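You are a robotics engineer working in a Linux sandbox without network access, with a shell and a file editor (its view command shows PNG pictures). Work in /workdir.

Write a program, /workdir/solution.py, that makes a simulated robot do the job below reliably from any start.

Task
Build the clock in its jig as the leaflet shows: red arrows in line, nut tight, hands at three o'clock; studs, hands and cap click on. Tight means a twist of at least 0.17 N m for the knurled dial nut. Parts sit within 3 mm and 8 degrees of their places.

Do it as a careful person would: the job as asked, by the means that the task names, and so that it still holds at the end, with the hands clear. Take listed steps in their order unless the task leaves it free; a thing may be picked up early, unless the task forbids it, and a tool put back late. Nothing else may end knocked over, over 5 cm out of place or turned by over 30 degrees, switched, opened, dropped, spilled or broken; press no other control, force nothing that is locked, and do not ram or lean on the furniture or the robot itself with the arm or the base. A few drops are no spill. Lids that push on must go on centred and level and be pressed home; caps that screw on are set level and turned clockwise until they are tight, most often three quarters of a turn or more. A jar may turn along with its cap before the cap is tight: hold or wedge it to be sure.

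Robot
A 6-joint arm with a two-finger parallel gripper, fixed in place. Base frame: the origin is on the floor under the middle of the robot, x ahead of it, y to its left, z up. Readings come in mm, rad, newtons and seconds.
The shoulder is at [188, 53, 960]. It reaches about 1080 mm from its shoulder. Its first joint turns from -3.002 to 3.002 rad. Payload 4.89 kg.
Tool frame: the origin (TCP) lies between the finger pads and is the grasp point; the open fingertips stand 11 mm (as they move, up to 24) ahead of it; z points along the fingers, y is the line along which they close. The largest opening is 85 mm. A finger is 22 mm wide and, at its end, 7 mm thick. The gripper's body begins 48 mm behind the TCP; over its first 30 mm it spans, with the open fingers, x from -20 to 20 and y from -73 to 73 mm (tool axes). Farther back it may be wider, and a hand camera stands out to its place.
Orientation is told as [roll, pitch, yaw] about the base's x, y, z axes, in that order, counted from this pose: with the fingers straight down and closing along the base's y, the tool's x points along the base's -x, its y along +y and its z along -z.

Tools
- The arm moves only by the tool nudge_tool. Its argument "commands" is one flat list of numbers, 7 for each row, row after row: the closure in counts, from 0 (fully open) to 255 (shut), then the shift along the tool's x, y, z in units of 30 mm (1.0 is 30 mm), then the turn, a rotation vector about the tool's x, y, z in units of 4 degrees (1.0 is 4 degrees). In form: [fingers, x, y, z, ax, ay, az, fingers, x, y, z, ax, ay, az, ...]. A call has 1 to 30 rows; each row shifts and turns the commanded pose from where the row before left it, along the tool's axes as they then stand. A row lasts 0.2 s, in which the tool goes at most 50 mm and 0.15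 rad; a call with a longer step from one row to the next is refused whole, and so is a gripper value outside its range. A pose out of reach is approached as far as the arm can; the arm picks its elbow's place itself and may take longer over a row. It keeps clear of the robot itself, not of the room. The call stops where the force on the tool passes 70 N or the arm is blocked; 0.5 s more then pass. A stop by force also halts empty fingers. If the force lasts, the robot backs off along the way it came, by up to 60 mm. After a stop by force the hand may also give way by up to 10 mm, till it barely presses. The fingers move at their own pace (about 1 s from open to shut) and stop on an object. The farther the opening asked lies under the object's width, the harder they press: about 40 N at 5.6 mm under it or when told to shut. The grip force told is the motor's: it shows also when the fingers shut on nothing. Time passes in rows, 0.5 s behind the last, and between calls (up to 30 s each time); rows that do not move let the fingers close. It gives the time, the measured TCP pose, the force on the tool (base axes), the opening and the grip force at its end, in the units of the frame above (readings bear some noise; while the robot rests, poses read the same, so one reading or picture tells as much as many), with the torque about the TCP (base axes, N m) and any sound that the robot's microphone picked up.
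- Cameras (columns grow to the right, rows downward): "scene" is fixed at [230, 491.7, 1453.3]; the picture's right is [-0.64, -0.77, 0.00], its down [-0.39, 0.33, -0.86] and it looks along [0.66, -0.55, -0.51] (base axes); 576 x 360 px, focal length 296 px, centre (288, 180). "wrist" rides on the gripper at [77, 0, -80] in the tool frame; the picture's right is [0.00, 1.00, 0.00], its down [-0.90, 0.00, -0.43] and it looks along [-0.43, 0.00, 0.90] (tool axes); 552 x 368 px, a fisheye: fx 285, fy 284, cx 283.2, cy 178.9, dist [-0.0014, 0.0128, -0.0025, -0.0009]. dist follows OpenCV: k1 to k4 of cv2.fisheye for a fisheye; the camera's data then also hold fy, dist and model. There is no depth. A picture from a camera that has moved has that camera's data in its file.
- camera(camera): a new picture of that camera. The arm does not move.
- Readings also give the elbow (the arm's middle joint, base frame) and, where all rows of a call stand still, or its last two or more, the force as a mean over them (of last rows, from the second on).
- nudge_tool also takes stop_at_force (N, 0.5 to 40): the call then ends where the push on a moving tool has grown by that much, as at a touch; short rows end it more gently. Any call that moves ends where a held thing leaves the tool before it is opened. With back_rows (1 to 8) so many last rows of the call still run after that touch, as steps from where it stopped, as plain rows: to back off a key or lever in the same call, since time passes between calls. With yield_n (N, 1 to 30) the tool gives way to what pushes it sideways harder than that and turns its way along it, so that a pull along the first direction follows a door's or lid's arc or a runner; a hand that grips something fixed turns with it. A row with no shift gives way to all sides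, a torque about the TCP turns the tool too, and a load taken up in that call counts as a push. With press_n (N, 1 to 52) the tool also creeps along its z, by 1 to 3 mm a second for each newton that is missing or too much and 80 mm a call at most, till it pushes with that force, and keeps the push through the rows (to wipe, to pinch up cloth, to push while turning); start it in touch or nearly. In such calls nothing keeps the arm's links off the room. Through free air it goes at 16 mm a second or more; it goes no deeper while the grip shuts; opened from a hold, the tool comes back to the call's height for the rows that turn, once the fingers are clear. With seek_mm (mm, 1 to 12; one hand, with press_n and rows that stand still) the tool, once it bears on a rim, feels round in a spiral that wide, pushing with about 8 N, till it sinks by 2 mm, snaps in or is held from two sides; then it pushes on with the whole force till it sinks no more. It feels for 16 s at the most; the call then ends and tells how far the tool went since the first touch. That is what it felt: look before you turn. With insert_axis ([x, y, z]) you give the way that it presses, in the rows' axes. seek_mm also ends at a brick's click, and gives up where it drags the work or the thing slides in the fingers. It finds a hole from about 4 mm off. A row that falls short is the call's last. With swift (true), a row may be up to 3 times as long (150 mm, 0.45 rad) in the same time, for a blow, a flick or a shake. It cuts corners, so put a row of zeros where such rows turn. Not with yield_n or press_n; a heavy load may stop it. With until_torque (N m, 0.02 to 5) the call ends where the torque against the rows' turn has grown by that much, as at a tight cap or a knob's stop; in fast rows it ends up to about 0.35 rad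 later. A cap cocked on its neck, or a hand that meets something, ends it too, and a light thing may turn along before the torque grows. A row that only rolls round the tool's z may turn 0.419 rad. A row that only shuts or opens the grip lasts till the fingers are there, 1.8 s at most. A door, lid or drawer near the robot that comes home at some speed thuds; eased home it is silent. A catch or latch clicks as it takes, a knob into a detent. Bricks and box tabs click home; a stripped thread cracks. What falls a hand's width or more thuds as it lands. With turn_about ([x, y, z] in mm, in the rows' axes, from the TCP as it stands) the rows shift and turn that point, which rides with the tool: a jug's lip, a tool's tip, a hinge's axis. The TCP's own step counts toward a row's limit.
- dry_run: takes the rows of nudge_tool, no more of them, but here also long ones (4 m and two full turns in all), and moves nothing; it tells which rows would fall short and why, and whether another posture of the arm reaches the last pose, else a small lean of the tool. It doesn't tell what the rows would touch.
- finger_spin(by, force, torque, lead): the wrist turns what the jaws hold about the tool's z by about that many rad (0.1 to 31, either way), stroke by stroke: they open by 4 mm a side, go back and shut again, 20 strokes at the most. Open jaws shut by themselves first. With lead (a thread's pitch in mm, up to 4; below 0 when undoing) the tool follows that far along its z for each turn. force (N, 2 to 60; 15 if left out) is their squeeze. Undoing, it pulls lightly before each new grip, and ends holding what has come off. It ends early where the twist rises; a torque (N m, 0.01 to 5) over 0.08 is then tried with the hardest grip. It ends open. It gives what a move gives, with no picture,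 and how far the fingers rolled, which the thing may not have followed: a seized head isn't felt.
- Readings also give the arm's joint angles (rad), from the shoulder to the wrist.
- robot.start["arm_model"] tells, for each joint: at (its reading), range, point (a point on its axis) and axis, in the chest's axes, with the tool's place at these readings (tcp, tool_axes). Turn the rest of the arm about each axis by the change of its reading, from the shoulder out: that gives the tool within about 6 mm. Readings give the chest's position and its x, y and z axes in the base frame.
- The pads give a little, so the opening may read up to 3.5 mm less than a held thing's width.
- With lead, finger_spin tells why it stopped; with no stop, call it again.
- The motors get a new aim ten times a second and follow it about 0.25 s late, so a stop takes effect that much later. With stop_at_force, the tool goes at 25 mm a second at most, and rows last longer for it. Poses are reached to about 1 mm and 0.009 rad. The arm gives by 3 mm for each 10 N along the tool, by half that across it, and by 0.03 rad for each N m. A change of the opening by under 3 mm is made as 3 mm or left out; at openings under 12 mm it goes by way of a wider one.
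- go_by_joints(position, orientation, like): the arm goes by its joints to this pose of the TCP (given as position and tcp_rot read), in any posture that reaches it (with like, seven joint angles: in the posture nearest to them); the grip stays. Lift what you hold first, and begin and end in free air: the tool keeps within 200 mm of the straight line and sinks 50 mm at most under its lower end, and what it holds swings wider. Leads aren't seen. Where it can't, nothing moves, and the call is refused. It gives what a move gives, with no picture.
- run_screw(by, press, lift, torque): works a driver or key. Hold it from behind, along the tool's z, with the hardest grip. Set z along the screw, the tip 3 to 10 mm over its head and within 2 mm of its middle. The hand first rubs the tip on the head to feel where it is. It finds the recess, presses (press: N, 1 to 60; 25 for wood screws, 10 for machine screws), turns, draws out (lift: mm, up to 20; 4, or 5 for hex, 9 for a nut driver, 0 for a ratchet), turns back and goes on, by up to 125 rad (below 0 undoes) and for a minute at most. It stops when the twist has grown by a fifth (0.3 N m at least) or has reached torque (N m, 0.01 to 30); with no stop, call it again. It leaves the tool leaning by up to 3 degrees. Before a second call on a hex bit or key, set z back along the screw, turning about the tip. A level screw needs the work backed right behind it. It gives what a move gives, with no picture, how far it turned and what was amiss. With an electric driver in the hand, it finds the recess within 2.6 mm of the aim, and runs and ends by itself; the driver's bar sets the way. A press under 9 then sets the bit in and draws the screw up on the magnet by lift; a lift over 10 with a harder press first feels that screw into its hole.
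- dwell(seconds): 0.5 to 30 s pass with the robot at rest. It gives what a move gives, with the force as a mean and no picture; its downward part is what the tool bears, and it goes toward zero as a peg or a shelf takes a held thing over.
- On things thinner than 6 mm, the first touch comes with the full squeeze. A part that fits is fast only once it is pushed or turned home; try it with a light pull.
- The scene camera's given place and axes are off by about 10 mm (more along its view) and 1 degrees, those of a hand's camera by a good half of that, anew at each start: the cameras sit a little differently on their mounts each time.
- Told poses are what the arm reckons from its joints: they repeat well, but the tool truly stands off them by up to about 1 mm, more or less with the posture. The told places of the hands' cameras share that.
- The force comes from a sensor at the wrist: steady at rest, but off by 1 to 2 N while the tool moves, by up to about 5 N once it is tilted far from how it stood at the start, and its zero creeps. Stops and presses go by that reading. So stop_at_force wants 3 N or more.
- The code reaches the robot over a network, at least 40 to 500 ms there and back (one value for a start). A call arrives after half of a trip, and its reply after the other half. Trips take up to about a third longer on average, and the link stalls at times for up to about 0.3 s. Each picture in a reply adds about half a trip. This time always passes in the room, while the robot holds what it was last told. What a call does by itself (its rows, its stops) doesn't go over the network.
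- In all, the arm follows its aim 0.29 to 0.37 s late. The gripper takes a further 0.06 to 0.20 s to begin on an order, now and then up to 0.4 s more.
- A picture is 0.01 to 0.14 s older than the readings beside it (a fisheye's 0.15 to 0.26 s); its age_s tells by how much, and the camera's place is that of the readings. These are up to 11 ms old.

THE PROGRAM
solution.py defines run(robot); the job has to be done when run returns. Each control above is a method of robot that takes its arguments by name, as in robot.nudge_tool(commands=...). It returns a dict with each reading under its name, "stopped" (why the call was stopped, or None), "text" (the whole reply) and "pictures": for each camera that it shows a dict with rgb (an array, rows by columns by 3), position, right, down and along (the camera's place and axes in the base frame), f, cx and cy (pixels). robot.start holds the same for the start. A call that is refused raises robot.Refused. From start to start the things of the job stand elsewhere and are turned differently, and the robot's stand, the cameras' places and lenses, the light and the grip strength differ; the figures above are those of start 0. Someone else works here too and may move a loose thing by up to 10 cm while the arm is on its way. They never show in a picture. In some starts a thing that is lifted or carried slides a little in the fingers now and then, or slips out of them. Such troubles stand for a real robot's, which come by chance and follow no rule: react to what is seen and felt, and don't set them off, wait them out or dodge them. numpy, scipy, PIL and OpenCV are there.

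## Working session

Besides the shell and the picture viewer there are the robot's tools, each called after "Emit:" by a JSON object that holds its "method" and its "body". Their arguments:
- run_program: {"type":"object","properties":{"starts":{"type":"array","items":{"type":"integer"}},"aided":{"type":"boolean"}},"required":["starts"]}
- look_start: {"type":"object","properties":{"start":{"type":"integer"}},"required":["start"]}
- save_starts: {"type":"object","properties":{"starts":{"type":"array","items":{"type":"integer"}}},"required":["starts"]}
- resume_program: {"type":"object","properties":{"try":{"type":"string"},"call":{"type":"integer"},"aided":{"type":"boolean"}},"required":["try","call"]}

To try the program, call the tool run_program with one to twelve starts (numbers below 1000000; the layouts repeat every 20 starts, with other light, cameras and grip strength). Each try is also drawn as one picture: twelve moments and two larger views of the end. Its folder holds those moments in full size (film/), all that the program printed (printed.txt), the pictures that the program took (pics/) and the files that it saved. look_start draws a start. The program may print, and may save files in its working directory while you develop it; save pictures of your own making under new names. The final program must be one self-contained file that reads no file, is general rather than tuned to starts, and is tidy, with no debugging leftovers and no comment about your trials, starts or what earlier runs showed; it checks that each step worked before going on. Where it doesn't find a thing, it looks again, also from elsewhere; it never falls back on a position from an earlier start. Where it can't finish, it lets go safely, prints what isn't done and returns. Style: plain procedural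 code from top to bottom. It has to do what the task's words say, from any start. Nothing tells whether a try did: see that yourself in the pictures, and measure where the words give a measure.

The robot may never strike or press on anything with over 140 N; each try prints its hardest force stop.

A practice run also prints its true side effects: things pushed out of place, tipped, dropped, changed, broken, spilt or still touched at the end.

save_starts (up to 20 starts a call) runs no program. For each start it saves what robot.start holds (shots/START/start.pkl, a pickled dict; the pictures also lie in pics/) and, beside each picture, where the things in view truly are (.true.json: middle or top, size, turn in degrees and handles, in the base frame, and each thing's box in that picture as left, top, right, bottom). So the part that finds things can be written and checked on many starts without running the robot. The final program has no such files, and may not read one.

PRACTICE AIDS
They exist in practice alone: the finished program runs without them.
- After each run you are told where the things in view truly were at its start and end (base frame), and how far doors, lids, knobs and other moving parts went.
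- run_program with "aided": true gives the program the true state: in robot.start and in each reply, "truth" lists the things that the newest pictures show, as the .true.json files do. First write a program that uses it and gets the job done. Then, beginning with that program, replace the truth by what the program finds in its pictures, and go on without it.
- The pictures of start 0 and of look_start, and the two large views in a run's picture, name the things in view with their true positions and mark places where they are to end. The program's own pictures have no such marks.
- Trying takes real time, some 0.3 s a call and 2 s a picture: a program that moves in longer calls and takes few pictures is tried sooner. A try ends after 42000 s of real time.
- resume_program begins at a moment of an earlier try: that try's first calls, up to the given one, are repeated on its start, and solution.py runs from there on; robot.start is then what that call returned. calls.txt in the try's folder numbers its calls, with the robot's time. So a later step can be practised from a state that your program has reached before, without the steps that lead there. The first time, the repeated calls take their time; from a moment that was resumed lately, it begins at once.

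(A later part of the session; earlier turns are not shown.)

```bash
cd /workdir && cat src/c_fitting.py src/c_search.py
```

```text
# ---------------------------------------------------------------- matching shapes to pictures


def edge_strength(step, colour, level, shading):
    """How strongly a step between two colours speaks for an edge.

    A change of hue counts in full. A change of brightness, which may be a shadow, counts by the share `shading`.
    """
    hue = np.cross(step, colour) / level ** 2
    return np.concatenate([hue, shading * step.sum(axis=-1, keepdims=True) / (np.sqrt(3) * level)], axis=-1)


def trace_edges(view, shape, T, reach, blockers=()):
    """Look across each edge of the shape for the nearest clear edge in the picture."""
    eye = eye_of(view)
    distance = np.linalg.norm(eye - T[:3, 3])
    local, along, weight = edge_points(shape["solids"], carry(inverse(T), eye), max(distance / 140, shape["spacing"]))
    points = carry(T, local)
    keep = in_sight(view, points) & ~hidden(blockers, points, eye)
    seen = weight[keep].sum() / max(weight.sum(), 1e-9)
    if keep.sum() < 4:
        return None
    local, along, weight, points = local[keep], along[keep], weight[keep], points[keep]
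    pixels = project(view, points)
    tangent = project(view, carry(T, local + 0.1 * along)) - pixels
    weight = weight * np.linalg.norm(tangent, axis=1) * 10
    across = unit(tangent)[:, ::-1] * [1, -1]
    offsets = np.arange(-reach - 1.5, reach + 1.6, 0.5)
    line = pixels[:, None] + across[:, None] * offsets[None, :, None]
    sideways = unit(tangent)[:, None] * 0.8
    before, after = sample(view["smooth"], line - sideways), sample(view["smooth"], line + sideways)
    colours = (before + after) / 2
    level = np.linalg.norm(colours, axis=2).mean(axis=1)[:, None, None] + 30
    middle = colours[:, 2:-2]
    strength = np.linalg.norm(edge_strength((colours[:, 4:] - colours[:, :-4]), middle, level, shape["shading"]), axis=2)
    crosswise = np.linalg.norm(edge_strength((after - before)[:, 2:-2] * 1.25, middle, level, shape["shading"]), axis=2)
    offsets = offsets[2:-2]
    left, centre, right = strength[:, :-2], strength[:, 1:-1], strength[:, 2:]
    clear = (centre >= left) & (centre >= right) & (centre > 1.3 * crosswise[:, 1:-1])
    merit = clear * np.sqrt(centre) * np.exp(-0.5 * (offsets[1:-1] / (0.8 * reach)) ** 2)
    row, best = np.arange(len(pixels)), merit.argmax(axis=1)
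    bend = (2 * centre - left - right)[row, best] + 1e-9
    offset = offsets[1:-1][best] + 0.25 * np.clip((right - left)[row, best] / bend, -1, 1)
    peak = (centre * clear)[row, best]
    return dict(view=view, local=local, across=across, target=pixels + across * offset[:, None], miss=offset,
                weight=weight, trust=peak ** 2 / (peak ** 2 + 0.03 ** 2), seen=seen)


def edge_misses(traces, T, error=None):
    return np.concatenate([np.sum((project(t["view"], carry(T, t["local"]), error) - t["target"]) * t["across"], axis=1)
                           for t in traces])


def solve_robustly(misses, start, weight, prior, spread, scale):
    """Gauss-Newton steps on misses(x) in pixels, with outliers weighed down and x held near the prior."""
    x = start.copy()
    nudges = np.diag(np.minimum(spread, 1.0) * 1e-3)
    for _ in range(3):
        now = misses(x)
        slopes = np.stack([(misses(x + n) - now) / n.sum() for n in nudges], axis=1)
        w = weight / (1 + (now / scale) ** 2) ** 2
        hold = np.diag(1 / spread ** 2)
        x -= np.linalg.solve(slopes.T @ (slopes * w[:, None]) + hold, slopes.T @ (w * now) + hold @ (x - prior))
    return x


def support(traces):
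    """The share of a shape's edges that the pictures bear out."""
    total = sum(t["weight"].sum() for t in traces)
    return sum((t["weight"] * t["trust"] * np.exp(-0.5 * (t["miss"] / 0.9) ** 2)).sum() for t in traces) / max(total, 1e-9)


def fit(views, shape, T, spread, reaches=(5, 3, 2, 2), blockers=(), axes=np.eye(3)):
    """Refine a pose. spread: how far it may be off, in mm and degrees, along and about the axes."""
    def moved(x):
        turn = axes @ x[3:]
        return stepped(T, np.r_[axes @ x[:3], turn - shape["turned"] * (turn @ T[:3, 2]) * T[:3, 2]])

    spread = np.array(spread, float) * [1, 1, 1, *[np.pi / 180] * 3]
    step, traces = np.zeros(6), []
    for reach in (*reaches, None):
        traces = [t for t in (trace_edges(v, shape, moved(step), reach or 2, blockers) for v in views) if t]
        if not traces or reach is None:
            break
        weight = np.concatenate([t["weight"] * t["trust"] for t in traces]) / 4
        step = solve_robustly(lambda x: edge_misses(traces, moved(x)), step, weight, 0 * step, spread, 0.5 * reach)
    return moved(step), support(traces)
# ---------------------------------------------------------------- searching pictures for shapes

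# The table's colour as this camera shows it.
cast = np.ones(3)


def free_pixels(view):
    """A mask of the picture without the gripper, the borders and the lens's dark corners."""
    if "free" not in view:
        mask = np.zeros(view["rgb"].shape[:2], np.uint8)
        cv2.circle(mask, tuple(int(c) for c in view["centre"]), 300, 1, -1)
        mask[:3], mask[-3:], mask[:, :3], mask[:, -3:] = 0, 0, 0, 0
        for part in gripper_solids(view["opening"], 3.0)[:-1]:
            outline = project(view, carry(view["tool"], part["corners"]))
            cv2.fillConvexPoly(mask, cv2.convexHull(outline.astype(np.int32)), 0)
        view["free"] = mask
    return view["free"]


def learn_cast(views):
    """Take the commonest greyish colour at table height for neutral."""
    area = np.stack(np.meshgrid(np.arange(500, 800, 6.0), np.arange(-600, 350, 6.0), [TABLE]), axis=-1)[:, :, 0]
    found = []
    for view in views:
        pixels = project(view, area)
        found.append(sample(view["rgb"], pixels)[sample(free_pixels(view), pixels) > 0])
    found = np.vstack(found).astype(float) + 1
    found /= found.mean(axis=1, keepdims=True)
    cast[:] = np.median(found[np.ptp(found, axis=1) < 0.45], axis=0)


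HUES = dict(red=(358, 16), orange=(22, 11), brass=(42, 16), yellow=(52, 14), wood=(35, 25), blue=(225, 60))


def paint_map(view, paint):
    """How much each pixel looks like the paint, from 0 to 1."""
    if paint not in view:
        hue, saturation, value = cv2.split(cv2.cvtColor((view["rgb"] / cast).astype(np.float32), cv2.COLOR_RGB2HSV))
        saturation = saturation * value / (value + 6)
        if paint in HUES:
            middle, width = HUES[paint]
            least = 0.1 if paint in ("wood", "blue") else 0.35
            view[paint] = np.exp(-(wrap(hue - middle) / width) ** 4) * np.clip((saturation - least) / 0.45, 0, 1)
        else:
            low = np.clip(value * (1 - saturation), 0, 255)
            usual = cv2.medianBlur(low[::4, ::4].astype(np.uint8), 25).astype(np.float32)
            usual = cv2.resize(usual, low.shape[::-1]) + 1
            lighter = np.clip((low - usual) / np.clip(0.5 * (255 - usual), 15, 0.4 * usual + 15), 0, 1)
            view[paint] = lighter * np.clip(2 - saturation / 0.17, 0, 1)
    return view[paint]


def top_maps(views, area, height, cell, form, blockers):
    """Seen from above at one height over the ground, merged over the views: the edges' doubled directions, and the paint."""
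    x0, x1, y0, y1 = area
    size = int((x1 - x0) / cell / 8) * 8, int((y1 - y0) / cell / 8) * 8
    coarse = np.stack(np.meshgrid(x0 + cell * (np.arange(0, size[0], 8) + 3.5), y0 + cell * (np.arange(0, size[1], 8) + 3.5),
                                  [height], indexing="ij"), axis=-1)[:, :, 0]
    coarse[..., 2] += ground(coarse)
    total = np.zeros((*size, 4), np.float32)
    for view in views:
        rays = eye_of(view) - coarse
        distance = np.linalg.norm(rays, axis=-1)
        worth = (rays[..., 2] / distance) ** 4 * (300 / distance) ** 3
        worth[worth > 0.004] *= ~hidden(blockers, coarse[worth > 0.004], eye_of(view))
        pixels, weight = (cv2.resize(a.astype(np.float32), size[::-1]) for a in (project(view, coarse), worth))
        weight *= cv2.erode(sample(free_pixels(view), pixels), np.ones((5, 5)))
        rows, columns = np.nonzero(weight > 0.004)
        if len(rows) == 0:
            continue
        window = np.s_[rows.min():rows.max() + 1, columns.min():columns.max() + 1]
        colour = cv2.GaussianBlur(sample(view["rgb"], pixels[window]).astype(np.float32), (0, 0), 0.8)
        level_of = np.linalg.norm(colour, axis=2, keepdims=True) + 30
        dx, dy = (edge_strength(cv2.Sobel(colour, -1, *order) / 4, colour, level_of, form["shading"])
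                  for order in ((0, 1), (1, 0)))
        xx, yy, xy = (np.einsum("ijk,ijk->ij", a, b) for a, b in ((dx, dx), (dy, dy), (dx, dy)))
        strength = xx + yy + 0.035 ** 2
        paint = sample(paint_map(view, form["paint"]), pixels[window])
        total[window] += np.dstack([(xx - yy) / strength, 2 * xy / strength, paint, np.ones_like(paint)]) * weight[window][..., None]
    return total[..., :3] / (total[..., 3:] + 0.004)


def top_template(form, T, cell, half):
    """What top_maps would show of a shape that lies at the origin."""
    points, along, weight = edge_points(form["solids"], carry(inverse(T), 1e4 * UP), cell / 2)
    along = along @ T[:3, :3].T
    weight = weight * np.linalg.norm(along[:, :2], axis=1)
    doubled = 2 * np.arctan2(along[:, 1], along[:, 0])
    template = np.zeros((2 * half + 1, 2 * half + 1, 3), np.float32)
    rows, columns = (np.round(carry(T, points)[:, :2] / cell).astype(int) + half).T
    np.add.at(template, (rows, columns), -np.c_[np.cos(doubled), np.sin(doubled), 0 * doubled] * weight[:, None] / weight.sum())
    inside = np.zeros(template.shape[:2], np.uint8)
    for part in form["solids"]:
        if part["paint"]:
            outline = (carry(T, part["corners"])[:, 1::-1] / cell + half) * 16
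            cv2.fillConvexPoly(inside, cv2.convexHull(outline.astype(np.int32)), 1, shift=4)
    around = cv2.dilate(inside, np.ones((9, 9))) - cv2.dilate(inside, np.ones((3, 3)))
    template[..., 2] = inside / max(inside.sum(), 1) - around / max(around.sum(), 1)
    return template


def search(views, form, lying, area, height, cell, yaws, count, blur=0.7, blockers=()):
    """The likeliest poses of a shape in an area, best first, each with its score.

    lying is its pose on the ground at the origin without a turn; height is where it shows best.
    """
    maps = top_maps(views, area, height, cell, form, blockers)
    maps[..., :2] = cv2.GaussianBlur(maps[..., :2], (0, 0), blur) * max(1.0, blur)
    extent = max(np.linalg.norm(carry(lying, part["corners"])[:, :2], axis=1).max() for part in form["solids"])
    half = int(extent / cell) + 6
    best, best_yaw = np.full(maps.shape[:2], -1.0, np.float32), np.zeros(maps.shape[:2])
    for yaw in yaws:
        template = top_template(form, pose(yaw=yaw) @ lying, cell, half)
        score = sum(cv2.filter2D(maps[..., k], -1, template[..., k], borderType=cv2.BORDER_CONSTANT) for k in range(3))
        best_yaw[score > best] = yaw
        best = np.maximum(best, score)
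    found = []
    for _ in range(count):
        row, column = np.unravel_index(best.argmax(), best.shape)
        place = np.array([area[0] + row * cell, area[2] + column * cell, 0.0])
        found.append((pose(place + ground(place) * UP, best_yaw[row, column]) @ lying, best[row, column]))
        cv2.circle(best, (int(column), int(row)), int(max(0.5 * extent, 11) / cell), -1.0, -1)
    return found


def paint_share(views, form, T, blockers=()):
    """How much of the shape's painted parts shows that paint."""
    parts = [part["corners"] for part in form["solids"] if part["paint"]]
    if not parts:
        return 1.0
    points = carry(T, np.vstack([share * corners + (1 - share) * corners.mean(axis=0) for corners in parts for share in (0.3, 0.6)]))
    total = weight = 1e-9
    for view in views:
        seen = points[in_sight(view, points) & ~hidden(blockers, points, eye_of(view))]
        if len(seen):
            nearness = np.linalg.norm(eye_of(view) - T[:3, 3]) ** -2
            total += nearness * sample(paint_map(view, form["paint"]), project(view, seen)[None]).sum()
            weight += nearness * len(seen)
    return total / (weight + 1e-8)
```

```bash
cd /workdir && cat src/d_arm.py src/d_world.py src/e_motion.py
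```

```text
# ---------------------------------------------------------------- the arm's build

SHOULDER = np.array([60.0, 0.0, 960.0])
UPPER_ARM, FOREARM, SIDE_OFFSET, WRIST_LINK, HAND_LENGTH = 425.0, 392.0, 134.0, 100.0, 242.0

# aim: the commanded tool pose; tool: the measured one; counts: the commanded closure;
# wrist: 1, or -1 while the wrist is folded over, which lets the hand come in low and pointing outward;
# held: the name of the held part; grip: its pose in the tool's frame; load: balls that fill it;
# offsets: the camera's told places in the tool's frame.
arm = dict(aim=None, tool=None, counts=0.0, reply=None, wrist=1, held=None, grip=None, load=(), offsets=[])


def cross(a, b):
    return np.array([a[1] * b[2] - a[2] * b[1], a[2] * b[0] - a[0] * b[2], a[0] * b[1] - a[1] * b[0]])


def arm_posture(place, ahead):
    """The arm's build for a TCP place and a finger direction."""
    wrist = place - HAND_LENGTH * ahead
    span = np.linalg.norm((wrist - SHOULDER)[:2])
    swing = heading(wrist - SHOULDER) - np.degrees(np.arcsin(min(1.0, SIDE_OFFSET / span)))
    outward, left = toward(swing), toward(swing + 90)
    link = unit(cross(ahead, left)) * arm["wrist"]
    bend = wrist - WRIST_LINK * link
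    forearm_end = bend - SIDE_OFFSET * left
    stretch = np.linalg.norm(forearm_end - SHOULDER)
    along = (forearm_end - SHOULDER) / stretch
    share = min((stretch ** 2 + UPPER_ARM ** 2 - FOREARM ** 2) / (2 * stretch), UPPER_ARM)
    elbow = SHOULDER + along * share + cross(along, left) * np.sqrt(UPPER_ARM ** 2 - share ** 2)
    forearm_dip, link_dip = (heading((v @ outward, -v[2])) for v in (forearm_end - elbow, link))
    return dict(wrist=wrist, bend=bend, forearm_end=forearm_end, elbow=elbow, link=link, left=left, span=span,
                stretch=stretch, fold=wrap(link_dip - forearm_dip + 10) - 10)


def wrist_roll(T):
    """The last joint's angle at a tool pose."""
    link = arm_posture(T[:3, 3], T[:3, 2])["link"]
    return np.degrees(np.arctan2(link @ T[:3, 1], -link @ T[:3, 0]))


def rolled_pose(place, ahead, roll):
    """The tool pose with this finger direction and this angle of the last joint."""
    link = arm_posture(place, ahead)["link"]
    T = pose(place)
    T[:3, :3] = np.c_[-link, cross(ahead, -link), ahead]
    return T @ pose(yaw=roll)


def within_reach(T):
    posture = arm_posture(T[:3, 3], T[:3, 2])
    return (230 < posture["stretch"] < UPPER_ARM + FOREARM - 12 and posture["span"] > 230 and -175 < posture["fold"] < 148
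            and abs(wrist_roll(T)) < 169 and abs(T[:3, 2] @ posture["left"]) < 0.96)
# ---------------------------------------------------------------- what stands where, and keeping clear of it

world = {}


def placed(form, T):
    """A shape's solids at a pose."""
    solids = []
    for part in form["solids"]:
        if not part["flat"]:
            normals, corners = part["normals"] @ T[:3, :3].T, carry(T, part["corners"])
            solids.append(dict(normals=normals, offsets=part["offsets"] + normals @ T[:3, 3], flat=False,
                               low=corners.min(axis=0), high=corners.max(axis=0)))
    return solids


def remember(name, form, T):
    solids = placed(form, T)
    world[name] = dict(form=form, pose=T, solids=solids, low=np.min([s["low"] for s in solids], axis=0),
                       high=np.max([s["high"] for s in solids], axis=0))


def pose_of(name):
    return world[name]["pose"]


def ground(points):
    """The height of the table or plate under the points."""
    level = np.full(np.shape(points)[:-1], TABLE)
    for name in {"jig", "board"} & set(world):
        plate = world[name]["solids"][0]
        level[(points @ plate["normals"][:4].T < plate["offsets"][:4]).all(axis=-1)] = PLATE
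    return level


def middle_of(name):
    return carry(pose_of(name), world[name]["form"]["middle"])


def solids_but(*names):
    return [s for name, thing in world.items() if name not in names for s in thing["solids"]]


def chain(start, end, count, mirror=((1, 1),)):
    """Balls (x, y, z, radius) along a line, with their mirror images in x and y."""
    return np.vstack([np.linspace(start, end, count) * [sx, sy, 1, 1] for sx, sy in mirror])


@lru_cache(maxsize=None)
def hand_balls(width):
    """Balls that fill the gripper and its camera, in the tool's frame."""
    half, tip = width / 2, fingertip(width)
    both, four = ((1, 1), (1, -1)), ((1, 1), (1, -1), (-1, 1), (-1, -1))
    knuckle = (6, 53.5 + 11 * (width / 85) ** 2, -65 - 0.2 * max(width - 24, 0), 9)
    return np.vstack([
        *[chain((-10.5, half + y, tip - z, 0.5), (10.5, half + y, tip - z, 0.5), 7, both)
          for y, z in ((0.5, 0.5), (3.5, 0.5), (6.5, 0.5), (0.5, 4), (6.5, 4), (0.5, 8), (7, 8), (0.5, 13), (7, 13))],
        chain((7, half + 4, tip - 16, 4), (7, half + 4, tip - 36, 4), 4, four),
        chain((4, half + 6, tip - 15, 5), (4, half + 15, tip - 38, 10), 4, four),
        chain((6, half + 18, tip - 46, 9), knuckle, 4, four),
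        chain(knuckle, (6, 32, -92, 10), 3, four),
        chain((12, half + 8, tip - 47, 8), (12, 14, -75, 8), 4, four),
        chain((0, 0, -70, 22), (0, 20, -72, 22), 2, both),
        [(*40 * toward(a)[:2], -88, 15) for a in range(0, 360, 45)],
        chain((0, 0, -110, 46), (0, 0, -290, 52), 6),
        chain((82, 0, -91, 24), (50, 0, -110, 24), 3)])


def filling(form, T):
    """Small balls that fill a shape at a pose."""
    step = max(4.0, form["size"] / 7)
    sides = [np.linspace(a, b, int((b - a) / step) + 2) for a, b in zip(form["corners"].min(axis=0), form["corners"].max(axis=0))]
    grid = np.array(list(product(*sides)))
    depth = np.min([(grid @ s["normals"].T - s["offsets"]).max(axis=1) for s in form["solids"]], axis=0)
    return np.c_[carry(T, grid), np.ones(len(grid))][depth < step / 2]


def body_balls(T, width, load=()):
    """The hand, what it holds, the wrist and the forearm at a tool pose."""
    local = np.vstack([hand_balls(round(width)), np.reshape(load, (-1, 4))])
    posture = arm_posture(T[:3, 3], T[:3, 2])
    bend, end, elbow = posture["bend"], posture["forearm_end"], posture["elbow"]
    return np.vstack([np.c_[carry(T, local[:, :3]), local[:, 3]],
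                      np.linspace([*posture["wrist"], 58], [*bend, 70], 3),
                      np.linspace([*bend, 70], [*end, 86], 3), np.linspace([*end, 70], [*elbow, 65], 5)])


def clearance(balls, but=(), enough=12.0, above=1):
    """The least room between the balls and the known things. Room above a thing counts `above` times."""
    least = enough
    reach = balls[:, 3:] + enough
    lows, highs = balls[:, :3] - reach, balls[:, :3] + reach
    for name, thing in world.items():
        if name in but:
            continue
        near = balls[((highs > thing["low"]) & (lows < thing["high"])).all(axis=1)]
        for s in thing["solids"] if len(near) else ():
            rooms = (near[:, :3] @ s["normals"].T - s["offsets"] - near[:, 3:]) * np.where(s["normals"][:, 2] > 0.95, above, 1)
            least = min(least, rooms.max(axis=1).min())
    return least


def room_along(poses, width, load=(), but=(), enough=12.0, above=1):
    """The least room that the arm has on its way through the poses; far below zero if one is out of reach."""
    if not all(within_reach(T) for T in poses):
        return -1000.0
    return clearance(np.vstack([body_balls(T, width, load) for T in poses]), but, enough, above)
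# ---------------------------------------------------------------- moving the arm


class Setback(Exception):
    """A step did not go as it should."""


def note(reply):
    arm["reply"] = reply
    arm["tool"] = hand_pose(reply["position"], *np.degrees(reply["tcp_rot"][::-1]))
    arm["wrist"] = 1 if reply["joint angles"][5] > 0 else -1
    return reply


def opening():
    return arm["reply"]["grip_width"]


def counts_for(width):
    return float(np.clip((85.2 - width) / 0.3341, 0, 255))


def raised(T, by):
    return shifted(T, by * UP)


def between(A, B, share):
    """A pose on the straight way from A to B. Wide turns go the way round that the last joint allows."""
    turn = wrist_roll(B) - wrist_roll(A)
    if angle_between(A, B) < 25 and abs(turn) < 180:
        return stepped(A, np.r_[B[:3, 3] - A[:3, 3], turn_between(A, B)] * share)
    mixed = A + (B - A) * share
    return rolled_pose(mixed[:3, 3], unit(mixed[:3, 2]), wrist_roll(A) + turn * share)


def line_to(start, goal, step=35.0, turn=7.0):
    count = int(max(1, np.ceil(gap(start, goal) / step), np.ceil(angle_between(start, goal) / turn)))
    while True:
        poses = [between(start, goal, i / count) for i in range(count + 1)]
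        if max(angle_between(A, B) for A, B in zip(poses, poses[1:])) < 1.15 * turn or count > 150:
            return poses[1:]
        count += 1 + count // 4


def rows_for(poses, counts):
    rows, last = [], arm["aim"]
    for T, closure in zip(poses, counts):
        step = inverse(last) @ T
        rows += [closure, *(step[:3, 3] / 30), *(Rotation.from_matrix(step[:3, :3]).as_rotvec(degrees=True) / 4)]
        last = T
    return [float(x) for x in rows]


def follow(robot, poses, counts=None, **options):
    """Send the tool through the poses, a row each. True if it got to the last one unhindered."""
    counts = np.broadcast_to(arm["counts"] if counts is None else counts, len(poses))
    for first in range(0, len(poses), 30):
        part = slice(first, first + 30)
        reply = note(robot.nudge_tool(commands=rows_for(poses[part], counts[part]), **options))
        arm["aim"], arm["counts"] = poses[part][-1], counts[part][-1]
        hindered = reply["stopped"] or gap(arm["aim"], arm["tool"]) > 10 or angle_between(arm["aim"], arm["tool"]) > 4
        if hindered or "press_n" in options:
            arm["aim"] = arm["tool"]
            return not hindered
    return True


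def go(robot, goal, step=35.0, turn=7.0, **options):
    return follow(robot, line_to(arm["aim"], goal, step, turn), **options)


def set_fingers(robot, width):
    if abs(counts_for(width) - arm["counts"]) > 1:
        follow(robot, [arm["aim"]] * 2, counts_for(width))


def rest(robot):
    return note(robot.dwell(seconds=0.5))


def route(start, goal, width, load=(), but=()):
    """Poses that lead from start to goal clear of everything: straight, or up, across and down."""
    wanted = min(10.0, room_along([start], width, load, but) - 0.5, room_along([goal], width, load, but) - 0.5)
    ways = [[goal]]
    lower, higher = sorted([start[2, 3], goal[2, 3]])
    for height in sorted({max(lower, h) for h in (higher, higher + 25, higher + 60, 920.0, 1000.0, 1100.0)}):
        over_start, over_goal = (raised(T, max(0.0, height - T[2, 3])) for T in (start, goal))
        middle = (start[:3, 3] + goal[:3, 3]) / 2
        bearing = heading(middle - SHOULDER)
        ahead = -UP if arm["wrist"] > 0 else unit(toward(bearing) - UP / 2)
        upright = rolled_pose(SHOULDER * [1, 1, 0] + (540 + 100 * ahead[0]) * toward(bearing) + max(height, 880) * UP, ahead,
                              (wrist_roll(start) + wrist_roll(goal)) / 2)
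        ways += [[over_start, over_goal, goal], [over_start, upright, over_goal, goal], [upright, goal]]
    for way in ways:
        poses = []
        for corner in way:
            last = poses[-1] if poses else start
            if gap(last, corner) + angle_between(last, corner) > 0.01:
                poses += line_to(last, corner) + [corner] * 2
        steps = list(zip([start] + poses, poses))
        if all(angle_between(A, B) < 8.4 for A, B in steps) and room_along(
                poses + [between(A, B, 0.5) for A, B in steps] + [goal], width, load, but) >= max(wanted, -20):
            return poses or [goal]
    return None


def travel(robot, goal, but=()):
    poses = route(arm["aim"], goal, opening(), arm["load"], but)
    if poses is None:
        raise Setback("there is no clear way")
    if not follow(robot, poses):
        raise Setback(f"the arm was stopped on its way ({arm['reply']['stopped']})")


def fold_wrist(robot, side):
    """Bring the wrist to its usual side (1) or fold it over (-1), high up, by way of the fingers pointing left."""
    if arm["wrist"] == side:
        return
    centre = SHOULDER + [420, 0, 140]
    swing = -np.degrees(np.arcsin(SIDE_OFFSET / 420))
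    ahead = toward(swing + 90 - 25 * side)
    gate = rolled_pose(centre + HAND_LENGTH * ahead, ahead, 0)
    travel(robot, gate)
    beyond = turned_about(centre, UP, 50 * side) @ gate
    like = np.array(rest(robot)["joint angles"]) * [1, 1, 1, 1, 1, -1, 1]
    angles = Rotation.from_matrix((beyond @ FINGERS_DOWN)[:3, :3]).as_euler("xyz")
    note(robot.go_by_joints(position=beyond[:3, 3].tolist(), orientation=angles.tolist(), like=like.tolist()))
    arm["aim"] = arm["tool"]
    if arm["wrist"] != side:
        raise Setback("the wrist did not fold")


def look(robot):
    """A wrist picture of the arm at rest in free air, or barely touching."""
    rest(robot)
    view = new_view(robot.camera(camera="wrist")["pictures"]["wrist"], arm["tool"], opening())
    # The camera's place is told more finely than the tool's, so the tool's is worked out from it.
    arm["offsets"].append(inverse(view["tool"]) @ view["told"])
    offset = pose(np.mean(arm["offsets"], axis=0)[:3, 3])
    offset[:3, :3] = Rotation.from_matrix(np.array(arm["offsets"])[:, :3, :3]).mean().as_matrix()
    arm["tool"] = view["tool"] = view["told"] @ inverse(offset)
    if gap(arm["aim"], arm["tool"]) > 1.5 or angle_between(arm["aim"], arm["tool"]) > 0.7:
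        arm["aim"] = arm["tool"]
    return view
```

```bash
cd /workdir && cat src/f_looking.py src/g_grasps.py
```

```text
# ---------------------------------------------------------------- looking for things

# How far a pose may be off, in mm and degrees: of a thing that lies flat, and of one that may lean on another.
LYING = np.array([3, 3, 0.4, 0.2, 0.2, 10])
LEANING = np.array([3, 3, 3, 10, 10, 10])


def viewpoint(point, distance, yaw, pitch, roll=0.0):
    """The tool pose from which the camera sees a point in the free middle of its picture."""
    T = hand_pose((0, 0, 0), yaw, pitch, roll)
    T[:3, 3] = point - carry(T, np.array([77, 0, -80]) + distance * unit(np.array([-0.36, 0, 0.93])))
    return T


def look_at(robot, point, distance, turn, pitch, roll=0.0, but=()):
    """A picture of a point, from as near to the wished pose as is free. turn counts from straight outward."""
    outward = heading(point - SHOULDER)
    options = product((0, 25, 50, 90, 140), (0, -20, 20, -40, 40, -70, 70), (0, 12, -12, 25, 38, 50))
    for farther, turned, lean in sorted(options, key=lambda o: 0.6 * o[0] + 0.5 * abs(o[1]) + abs(o[2])):
        T = viewpoint(point, distance + farther, outward + turn + turned, pitch, roll)
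        T = turned_about(point, toward(outward - 90), lean) @ T
        if T[2, 2] > -0.6 or room_along([T], opening(), arm["load"]) < 11:
            continue
        if hidden(solids_but("unknown", *but), point[None] + 12 * UP, carry(T, (77, 0, -80)))[0]:
            continue
        poses = route(arm["aim"], T, opening(), arm["load"])
        if poses and follow(robot, poses):
            return [look(robot)]
    return []


def close_views(robot, name, T, turns=(-110, 0, 110)):
    """Pictures of a thing from near by."""
    form = FORMS[name]
    point, distance = carry(T, form["middle"]), max(145.0, 110 + form["size"])
    turns = sorted(turns, reverse=bool(wrist_roll(arm["aim"]) < 0))
    return [view for turn in turns for view in look_at(robot, point, distance, turn, -4, but=[name])]


def calibrate(views, jig):
    """Find how the camera sits on its mount, together with the jig's pose."""
    spread = np.r_[8, 8, 12, np.radians([1.5, 1.5, 1.5]), 20, 20, 0.3, np.radians([0.1, 0.1, 3])]
    x = np.r_[mount, np.zeros(6)]
    for reach, share in ((16, 0.3), (12, 0.5), (12, 1), (8, 1), (5, 1), (3, 1), (2, 1), (2, 1)):
        chosen = views[:max(3, int(share * len(views)))]
        form = JIG if reach < 6 else dict(JIG, solids=JIG["solids"][:2])
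        traces = [t for t in (trace_edges(v, form, stepped(jig, x[6:]), reach) for v in chosen) if t]
        weight = np.concatenate([t["weight"] * t["trust"] for t in traces]) / 4
        x = solve_robustly(lambda x: edge_misses(traces, stepped(jig, x[6:]), x[:6]), x, weight, 0 * x, spread, 0.5 * reach)
        mount[:] = x[:6]
    for view in views:
        view.pop("free", None)
    return stepped(jig, x[6:]), support(traces)


def remember_bench(jig, leaflet):
    remember("jig", JIG, jig)
    remember("room", ROOM, jig)
    remember("leaflet", LEAFLET, leaflet)


def expect_unknown(height):
    """Keep the hand this high over the table while things on it are still unseen."""
    remember("unknown", shape([box(-260, 400, -700, 700, -8, height - 8)]), pose_of("jig"))


def find_bench(robot):
    """Find the jig and the leaflet, and set the camera right by the jig. Returns the pictures taken."""
    views = []
    for x, z in ((500, 1050), (430, 1120), (540, 1100)):
        for y in sorted((200, -120, -440), reverse=bool(arm["tool"][1, 3] > -120)):
            go(robot, hand_pose((x, y, z)))
            views.append(look(robot))
        learn_cast(views)
        world.clear()
        mount[:] = 0
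        jig = search(views, JIG, pose((0, 0, 8)), (380, 1060, -560, 300), 8, 2.5, range(-12, 13, 4), 1, blur=2)[0][0]
        x, y = jig[:2, 3]
        area = (x + 110, x + 380, y - 480, y + 480)
        leaflet = search(views, LEAFLET_FOOT, UPRIGHT, area, 0, 2.5, range(-16, 17, 2), 1, blur=2)[0][0]
        leaflet, _ = fit(views, LEAFLET, leaflet, [15, 30, 5, 0.5, 0.5, 3], (14, 8, 4))
        remember_bench(jig, shifted(leaflet, (-25, 0, 0)))
        expect_unknown(70)
        near = [view for way in ((320, 0, 20), (280, -60, 5), (260, -120, 10), (200, -90, 0, 20), (210, 0, -15),
                                 (190, 0, 30), (200, 60, 0, -20), (250, 110, 10))
                for view in look_at(robot, carry(jig, (15, 0, 0)), *way)]
        jig, quality = calibrate(near + views, jig)
        if quality > 0.55:
            remember_bench(jig, fit(views + near, LEAFLET, leaflet, [15, 30, 1, 0.5, 0.5, 3], (10, 5, 3))[0])
            return near + views
    raise Setback("the jig is not to be seen")


def tour(robot, attempt):
    """Pictures of the whole table, from other places at each attempt."""
    aside, turn = ((0, 0), (80, 45), (-50, -45))[attempt % 3]
    rows = ((-120, (-520, -340, -160, 40, 260)), (130, (260, 0, -180, -350, -520)))
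    return [view for x, ys in rows for y in ys
            for view in look_at(robot, carry(pose_of("jig"), (x + aside / 2, y + aside, -8)), 270, turn, 12, but=FORMS)]


def blockers_of(name):
    return solids_but("room", "unknown", "jig", "board", name)


def likeness(views, name, T, spread, reaches=(5, 3, 2, 2)):
    """The pose refined, and how well edges and paint bear it out, from 0 to 1."""
    blockers = blockers_of(name) + [s for plate in {"jig", "board"} & set(world) - {name} for s in world[plate]["solids"]]
    T, edges = fit(views, FORMS[name], T, spread, reaches, blockers)
    return T, edges * min(1.0, paint_share(views, FORMS[name], T, blockers) / 0.45)


def recognise(views, name, T):
    """Try the ways in which the thing may lie at about this pose, and take the best."""
    form = FORMS[name]
    middle, guesses, spread = carry(T, form["middle"]), [T], LYING
    if "stud" in name:
        head = carry(T, (0, 0, 5.5))
        guesses = [pose(head, yaw) @ pose(-head) @ T for yaw in range(0, 360, 30)]
    elif name == "hanger":
        spread = LEANING
        guesses = [pose(middle + up * UP, heading(T[:3, 0]) + yaw, pitch) @ pose(-form["middle"])
                   for yaw in (0, 180) for up in (0, 5, 10) for pitch in (-5, -22.5, -35)]
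    elif name == "dial":
        red = [paint_share(views, shape([dict(DIAL["solids"][1], paint=1)]), T @ pose(yaw=yaw))
               for yaw in range(0, 360, 3)]
        guesses = [T @ pose(yaw=3 * np.argmax(np.convolve(red[-1:] + red + red[:1], [1, 1, 1], "valid")))]
    elif "hand" in name:
        guesses, spread = [T, raised(T, 7)], LEANING
    T = max((likeness(views, name, guess, spread, (7, 4, 2)) for guess in guesses), key=lambda found: found[1])[0]
    return likeness(views, name, T, spread)


def nearest_views(views, point, count=4):
    showing = [view for view in views if in_sight(view, point[None], 6)[0]]
    return sorted(showing, key=lambda view: np.linalg.norm(eye_of(view) - point))[:count]


def candidates(views, name):
    """Poses at which the pictures seem to show the thing, best first."""
    form = FORMS[name]
    x, y = pose_of("jig")[:2, 3]
    big = form["size"] > 80
    area = (x - 330, x + 400, y - 650, y + 500) if big else (x - 218, x + 340, y - 630, y + 330)
    lying = raised(form["rests"][0], 28 * (name == "dial"))
    height = dict(dial=34, board=8, movement=18, hanger=10).get(name, 15 if "hand" in name else 8)
    found = search(views, form, lying, area, height, 2.5 if big else 1.25, range(0, 360, form["turn"]), 2 if big else 6,
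                   2 if big else 0.7, blockers_of(name))
    merit = [score * (0.3 + likeness(nearest_views(views, carry(T, form["middle"])), name, T, LEANING, (5, 3))[1])
             for T, score in found]
    return [found[i][0] for i in np.argsort(merit)[::-1]]


def identify(robot, name, T):
    """Look closely at a place, and remember the thing if it is there."""
    T, quality = recognise(close_views(robot, name, T), name, T)
    if quality > 0.42:
        remember(name, FORMS[name], T)
        if name == "dial" and T[2, 3] > TABLE + 26 and gap(T, pose_of("jig")) > 100:
            remember("dial rest", DIAL_REST, T)
    return quality > 0.42


def seen_in_place(views, name):
    """False if the pictures show the place where a thing was, without the thing."""
    showing = [view for view in nearest_views(views, middle_of(name))
               if not hidden(blockers_of(name), middle_of(name)[None] + 7 * UP, eye_of(view))[0]]
    return not showing or likeness(showing, name, pose_of(name), LYING / 2, (3, 2))[1] > 0.28


def take_stock(robot, loose, views):
    """Make sure of where the loose things are; what these pictures don't show is sought all over the table."""
    for attempt in range(4):
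        for name in loose:
            if name in world and not seen_in_place(views, name):
                del world[name]
        for name in loose:
            missing = [other for other in loose if other not in world and FORMS[other] is FORMS[name]]
            if name in missing[:1]:
                expect_unknown(30 if "movement" in world and "dial" in world else 60)
                for T in candidates(views, name)[:len(missing) + 1]:
                    if missing and identify(robot, missing[0], T):
                        missing.pop(0)
        if all(name in world for name in loose) or attempt == 3:
            break
        views = tour(robot, attempt)
    world.pop("unknown", None)
# ---------------------------------------------------------------- choosing grasps
# A grasp holds the tool's pose in the part's frame, the part's pose in the tool's frame once the pads have
# centred it, its width, the opening on the way in, and a cost that is weighed against millimetres of room.

AMPLE_ROOM = 4.0
LEANS = (0, -15, 15, -30, 30, -45, 45)


def pinch(point, width, spin, lean, aside=0.0):
    """A tool pose whose pads close on the upright through a point, with their lowest corner at its height."""
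    T = hand_pose((0, 0, 0), spin, lean)
    side = 1 if lean <= 0 else -1
    corner = point - side * toward(spin) * (11 * (1 - abs(lean) / 45) + aside)
    return shifted(T, corner - carry(T, (11 * side, 0, fingertip(width))))


def grasp_variants(tool, width, cost, exact=True):
    """The grasp with a wide opening, and with narrow ones for cramped places."""
    return [dict(tool=tool @ pose((0, off, 0)), grip=inverse(tool), width=width, open=width + margin, cost=cost + extra,
                 exact=exact)
            for margin, off, extra in ((10, 0, 0), (6, 0, 0.3), (7, 2, 0.6), (7, -2, 0.6))]


def exact_grasps(name):
    """Grasps in which a part's pose is sure enough to fit it."""
    if name == "movement":
        ways = [(pinch((0, 0, floor), 55.2, spin, lean), 55.2, abs(lean) / 20)
                for spin, lean, floor in product((0, 90, 180, 270), LEANS, (7.5, 2))]
    elif name == "hanger":
        ways = [(pinch((x, 0, floor), 24, spin, lean), 24, abs(lean) / 40 + abs(x - 20) / 20 + (floor + 5.5) / 4)
                for spin, lean, x, floor in product((0, 180), LEANS, (20, 26, 12, 4, -2), (-5.5, -3))]
    elif "stud" in name:
        ways = [(pinch((6.3 - 22 * np.sin(np.radians(slope)), 0, -0.3), 13.8, 180, 90 - slope, 11 * (1 - slope / 45)),
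                 13.8, abs(slope - 15) / 10) for slope in (15, 18, 11)]
    elif "hand" in name:
        ways = [(pinch((0, 0, 1.3), 13.2, spin + skew, lean), 13.2, abs(lean) / 20 + abs(skew) / 12)
                for spin, skew, lean in product((0, 180), (0, -10, 10), LEANS)]
    else:
        width = 23.7 if name == "nut" else 12.9
        ways = [(pinch((0, 0, 1.3), width, spin, lean, aside), width, abs(lean) / 15 + abs(aside) / 8)
                for spin, lean, aside in product(range(0, 360, 20), LEANS, (0, -6, 6)) if lean == 0 or aside == 0]
    return [grasp for way in ways for grasp in grasp_variants(*way)]


def skewed_hanger_grasps():
    """Grasps of the hanger as it lies, with a wide opening: the pads turn it straight as they close."""
    T = pose_of("hanger")
    grasps = []
    for spin, lean, x in product((0, 180), (*LEANS, -55, 55), (20, 26)):
        point = carry(T, (x, 0, 0)) - 7 * UP
        tool = pinch(point, 24, heading(T[:3, 0]) + spin, lean)
        grasps += [dict(tool=inverse(T) @ turned_about(point, UP, skew) @ tool, grip=inverse(tool) @ T, width=24,
                        open=34 + 1.1 * abs(skew), cost=1 + abs(lean) / 40 + abs(skew) / 20, exact=False)
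                   for skew in (0, -15, 15, -30, 30, -40, 40)]
    return grasps


def rough_grasps(name):
    """Grasps of a part as it lies, from any side: good enough to put it somewhere else."""
    if name == "hanger":
        return skewed_hanger_grasps()
    if FORMS[name]["size"] > 15 or tilt_of(pose_of(name)) < 45:
        return []
    T = pose_of(name)
    corners, centre = carry(T, FORMS[name]["corners"]), carry(T, (0, 0, 5))
    grasps = []
    for skew, lean, aside, floor in product(range(0, 360, 15), LEANS, (0, -6, 6), (1, 4)):
        spin = heading(T[:3, 2]) + skew
        across = toward(spin + 90)
        span = (corners - centre) @ across
        point = centre + across * (span.max() + span.min()) / 2
        point[2] = corners[:, 2].min() + floor
        if lean == 0 or (aside == 0 and floor == 1):
            cost = 0.3 + abs(lean) / 30 + abs(aside) / 12 + floor / 5 + 0.8 * bool(skew % 90) + 0.3 * bool(skew % 180)
            grasps += grasp_variants(inverse(T) @ pinch(point, np.ptp(span), spin, lean, aside), np.ptp(span), cost, False)
    return grasps


def room_to_pick(name, T, grasp):
    tool = T @ grasp["tool"]
    room = room_along([raised(tool, z) for z in (1, 8, 20, 45)], grasp["open"], enough=AMPLE_ROOM, above=3)
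    if room > -5:
        room = min(room, room_along([raised(tool, 1)], grasp["width"], but=[name], enough=AMPLE_ROOM, above=3))
    return room


def room_to_place(name, tool, width):
    poses = [raised(tool, z) for z in (1, 12, 35, 70)]
    return room_along(poses, width + 6, but=[name], enough=AMPLE_ROOM, above=3)


def best_goal(name, grip, width, goals):
    """The pose among the goals to which a part in this grip is best brought, with the room there and the merit."""
    best = (None, -1000.0, -1000.0)
    options = [(cost + abs(wrist_roll(goal @ inverse(grip))) / 400, goal) for goal, cost in goals]
    for cost, goal in sorted(options, key=lambda option: option[0]):
        if AMPLE_ROOM - cost < best[2]:
            break
        room = room_to_place(name, goal @ inverse(grip), width)
        if room - cost > best[2]:
            best = (goal, room, room - cost)
    return best


def best_grasp(name, grasps, goals):
    """The grasp that leaves the most room both where the part lies and at one of the goals, and that room."""
    T = pose_of(name)
    best, best_room, best_merit = None, -1000.0, -4.0
    options = [(grasp["cost"] + abs(wrist_roll(T @ grasp["tool"])) / 400, grasp) for grasp in grasps]
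    for cost, grasp in sorted(options, key=lambda option: option[0]):
        if AMPLE_ROOM - cost < best_merit:
            break
        room = room_to_pick(name, T, grasp)
        if room - cost > best_merit and room > -1:
            room = min(room, best_goal(name, grasp["grip"], grasp["width"], goals)[1])
            if room - cost > best_merit:
                best, best_room, best_merit = grasp, room, room - cost
    return best, best_room


def free_spots(name):
    """Places on the table where a part can lie with room all round, in easy reach and out of the work's way."""
    jig = pose_of("jig")
    spots = []
    for x, y in product(range(-170, 140, 20), range(-540, 480, 20)):
        spot = carry(jig, (x, y, TABLE - PLATE))
        distance = np.linalg.norm((spot - SHOULDER)[:2])
        if np.hypot(x, y) > 150 and 400 < distance < 800:
            ring = np.array([[*spot[:2], TABLE + z, 0.0] for z in (4, 30)])
            room = clearance(ring, ("room", "unknown", name), 100) - FORMS[name]["size"]
            spots.append((max(0, 45 - room) / 5 + max(0, distance - 700) / 100 + 1.5 * (y > -100), spot))
    return spots


def parking_goals(name, lying, near):
    """Poses on free spots for a part that lies this way, with their costs."""
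    spots = sorted(((cost + np.linalg.norm(spot - near) / 400, spot) for cost, spot in free_spots(name)), key=lambda s: s[0])
    chosen = []
    for cost, spot in spots:
        if len(chosen) < 3 and all(np.linalg.norm(spot - other) > 70 for _, other in chosen):
            chosen.append((cost, spot))
    return [(pose(spot, yaw) @ lying, cost - chosen[0][0]) for cost, spot in chosen for yaw in range(0, 360, 30)]


# The dial is pinched at its rim with the fingers one over the other. They come in sloping, so that
# the hand clears the table, and raise the rim until the dial lies along them.
DIAL_SLOPE, DIAL_TILT, DIAL_DROP = 25.0, 7.0, 13.5


def tipped(T, bearing, point, angle):
    """The motion that raises the side of the dial at this bearing, about a point given from that side."""
    side = T @ pose(yaw=bearing)
    return turned_about(carry(side, point), -side[:3, 1], angle)


def rim_tool(bearing, flip):
    """The tool's pose in the dial's frame."""
    return pose(yaw=bearing) @ pose((89, 0, 3), pitch=-90) @ pose(yaw=90 * flip)


def dial_pick_pose(dial, bearing, flip, raised_by):
    level = tipped(dial, bearing, (75, 0, 3), DIAL_SLOPE - raised_by) @ dial @ rim_tool(bearing, flip)
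    return tipped(dial, bearing, (-48, 0, 0), raised_by) @ level


def dial_over_seat(seat, bearing):
    return raised(tipped(seat, bearing, (0, 0, 0), DIAL_TILT) @ seat, DIAL_DROP)


def dial_release_poses(tool, seat, bearing):
    """The hand lets the rim down on the posts as it slopes again, and then draws back."""
    start, side = carry(tool, (0, 0, 16)), seat @ pose(yaw=bearing)
    way = carry(side, (77, 0, 3)) - start
    poses = [shifted(turned_about(start, -side[:3, 1], (DIAL_SLOPE - DIAL_TILT) * share) @ tool, way * share)
             for share in np.linspace(0.1, 1, 10)]
    return poses + [poses[-1] @ pose((0, 0, -back)) for back in (8, 16, 24, 32, 40)]


def best_rim_grasp(dial, seat, but=()):
    """The wrist's side, the bearing and the camera's side that leave most room on the rest and on the jig, and that room."""
    options, now = [], arm["wrist"]
    for arm["wrist"], bearing, flip in product((1, -1), range(0, 360, 5), (1, -1)):
        holding = dial_over_seat(seat, bearing) @ rim_tool(bearing, flip)
        room = room_along([holding, raised(holding, 30), raised(holding, 70)], 8, but=["dial", *but], above=3)
        if room > -5:
            picking = [dial_pick_pose(dial, bearing, flip, angle) for angle in (0, 12, DIAL_SLOPE)]
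            start = picking[0] @ pose((0, 0, -40))
            leaving = dial_release_poses(holding, seat, bearing)
            poses = picking + [start, raised(start, 50), raised(picking[-1], 60), raised(leaving[-1], 60)] + leaving[2::3]
            wide = room_along(poses, 22, but=["dial", *but], above=3)
            askew = max(abs(T[:3, 2] @ arm_posture(T[:3, 3], T[:3, 2])["left"]) for T in (holding, start, picking[-1]))
            merit = min(room, wide) + wide / 10 - 2 * askew ** 4 - abs(wrist_roll(holding)) / 400 + 0.3 * arm["wrist"]
            options.append((merit, arm["wrist"], bearing, flip, min(room, wide)))
    arm["wrist"] = now
    return max(options, default=(0, 1, 0, 1, -1000.0))[1:]


def seats(name):
    """The poses in which a part belongs in the clock, with their costs."""
    jig = pose_of("jig")
    twelve = heading(jig[:3, 0])
    if name == "movement":
        return [(pose(jig[:3, 3], twelve), 0)]
    if "stud" in name:
        holes = [carry(pose_of("dial"), hole + 6 * UP) for hole in STUD_HOLES]
        taken = [middle_of(other) for other in BRASS_STUDS if other in world and other != name]
        free = [hole for hole in holes[1:] if all(np.linalg.norm(hole - stud) > 8 for stud in taken)]
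        return [(pose(holes[0] if name == "white stud" else free[0], yaw), 0) for yaw in range(0, 360, 10)]
    height = {"hanger": 18, "dial": 20, "nut": 26, "hour hand": 38, "minute hand": 45, "cap": 52}[name]
    place = [*carry(pose_of("movement"), height * UP)[:2], jig[2, 3] + height]
    yaws = range(0, 360, 20) if FORMS[name]["turned"] else [twelve - 90 * (name == "hour hand")]
    return [(pose(place, yaw), 0) for yaw in yaws]


def release_height(name):
    """How far over its seat a part may be when the fingers or its own fit keep it from going lower."""
    return {"movement": 2.5, "hanger": 6.0, "nut": 5.7}.get(name, 1.0)
```

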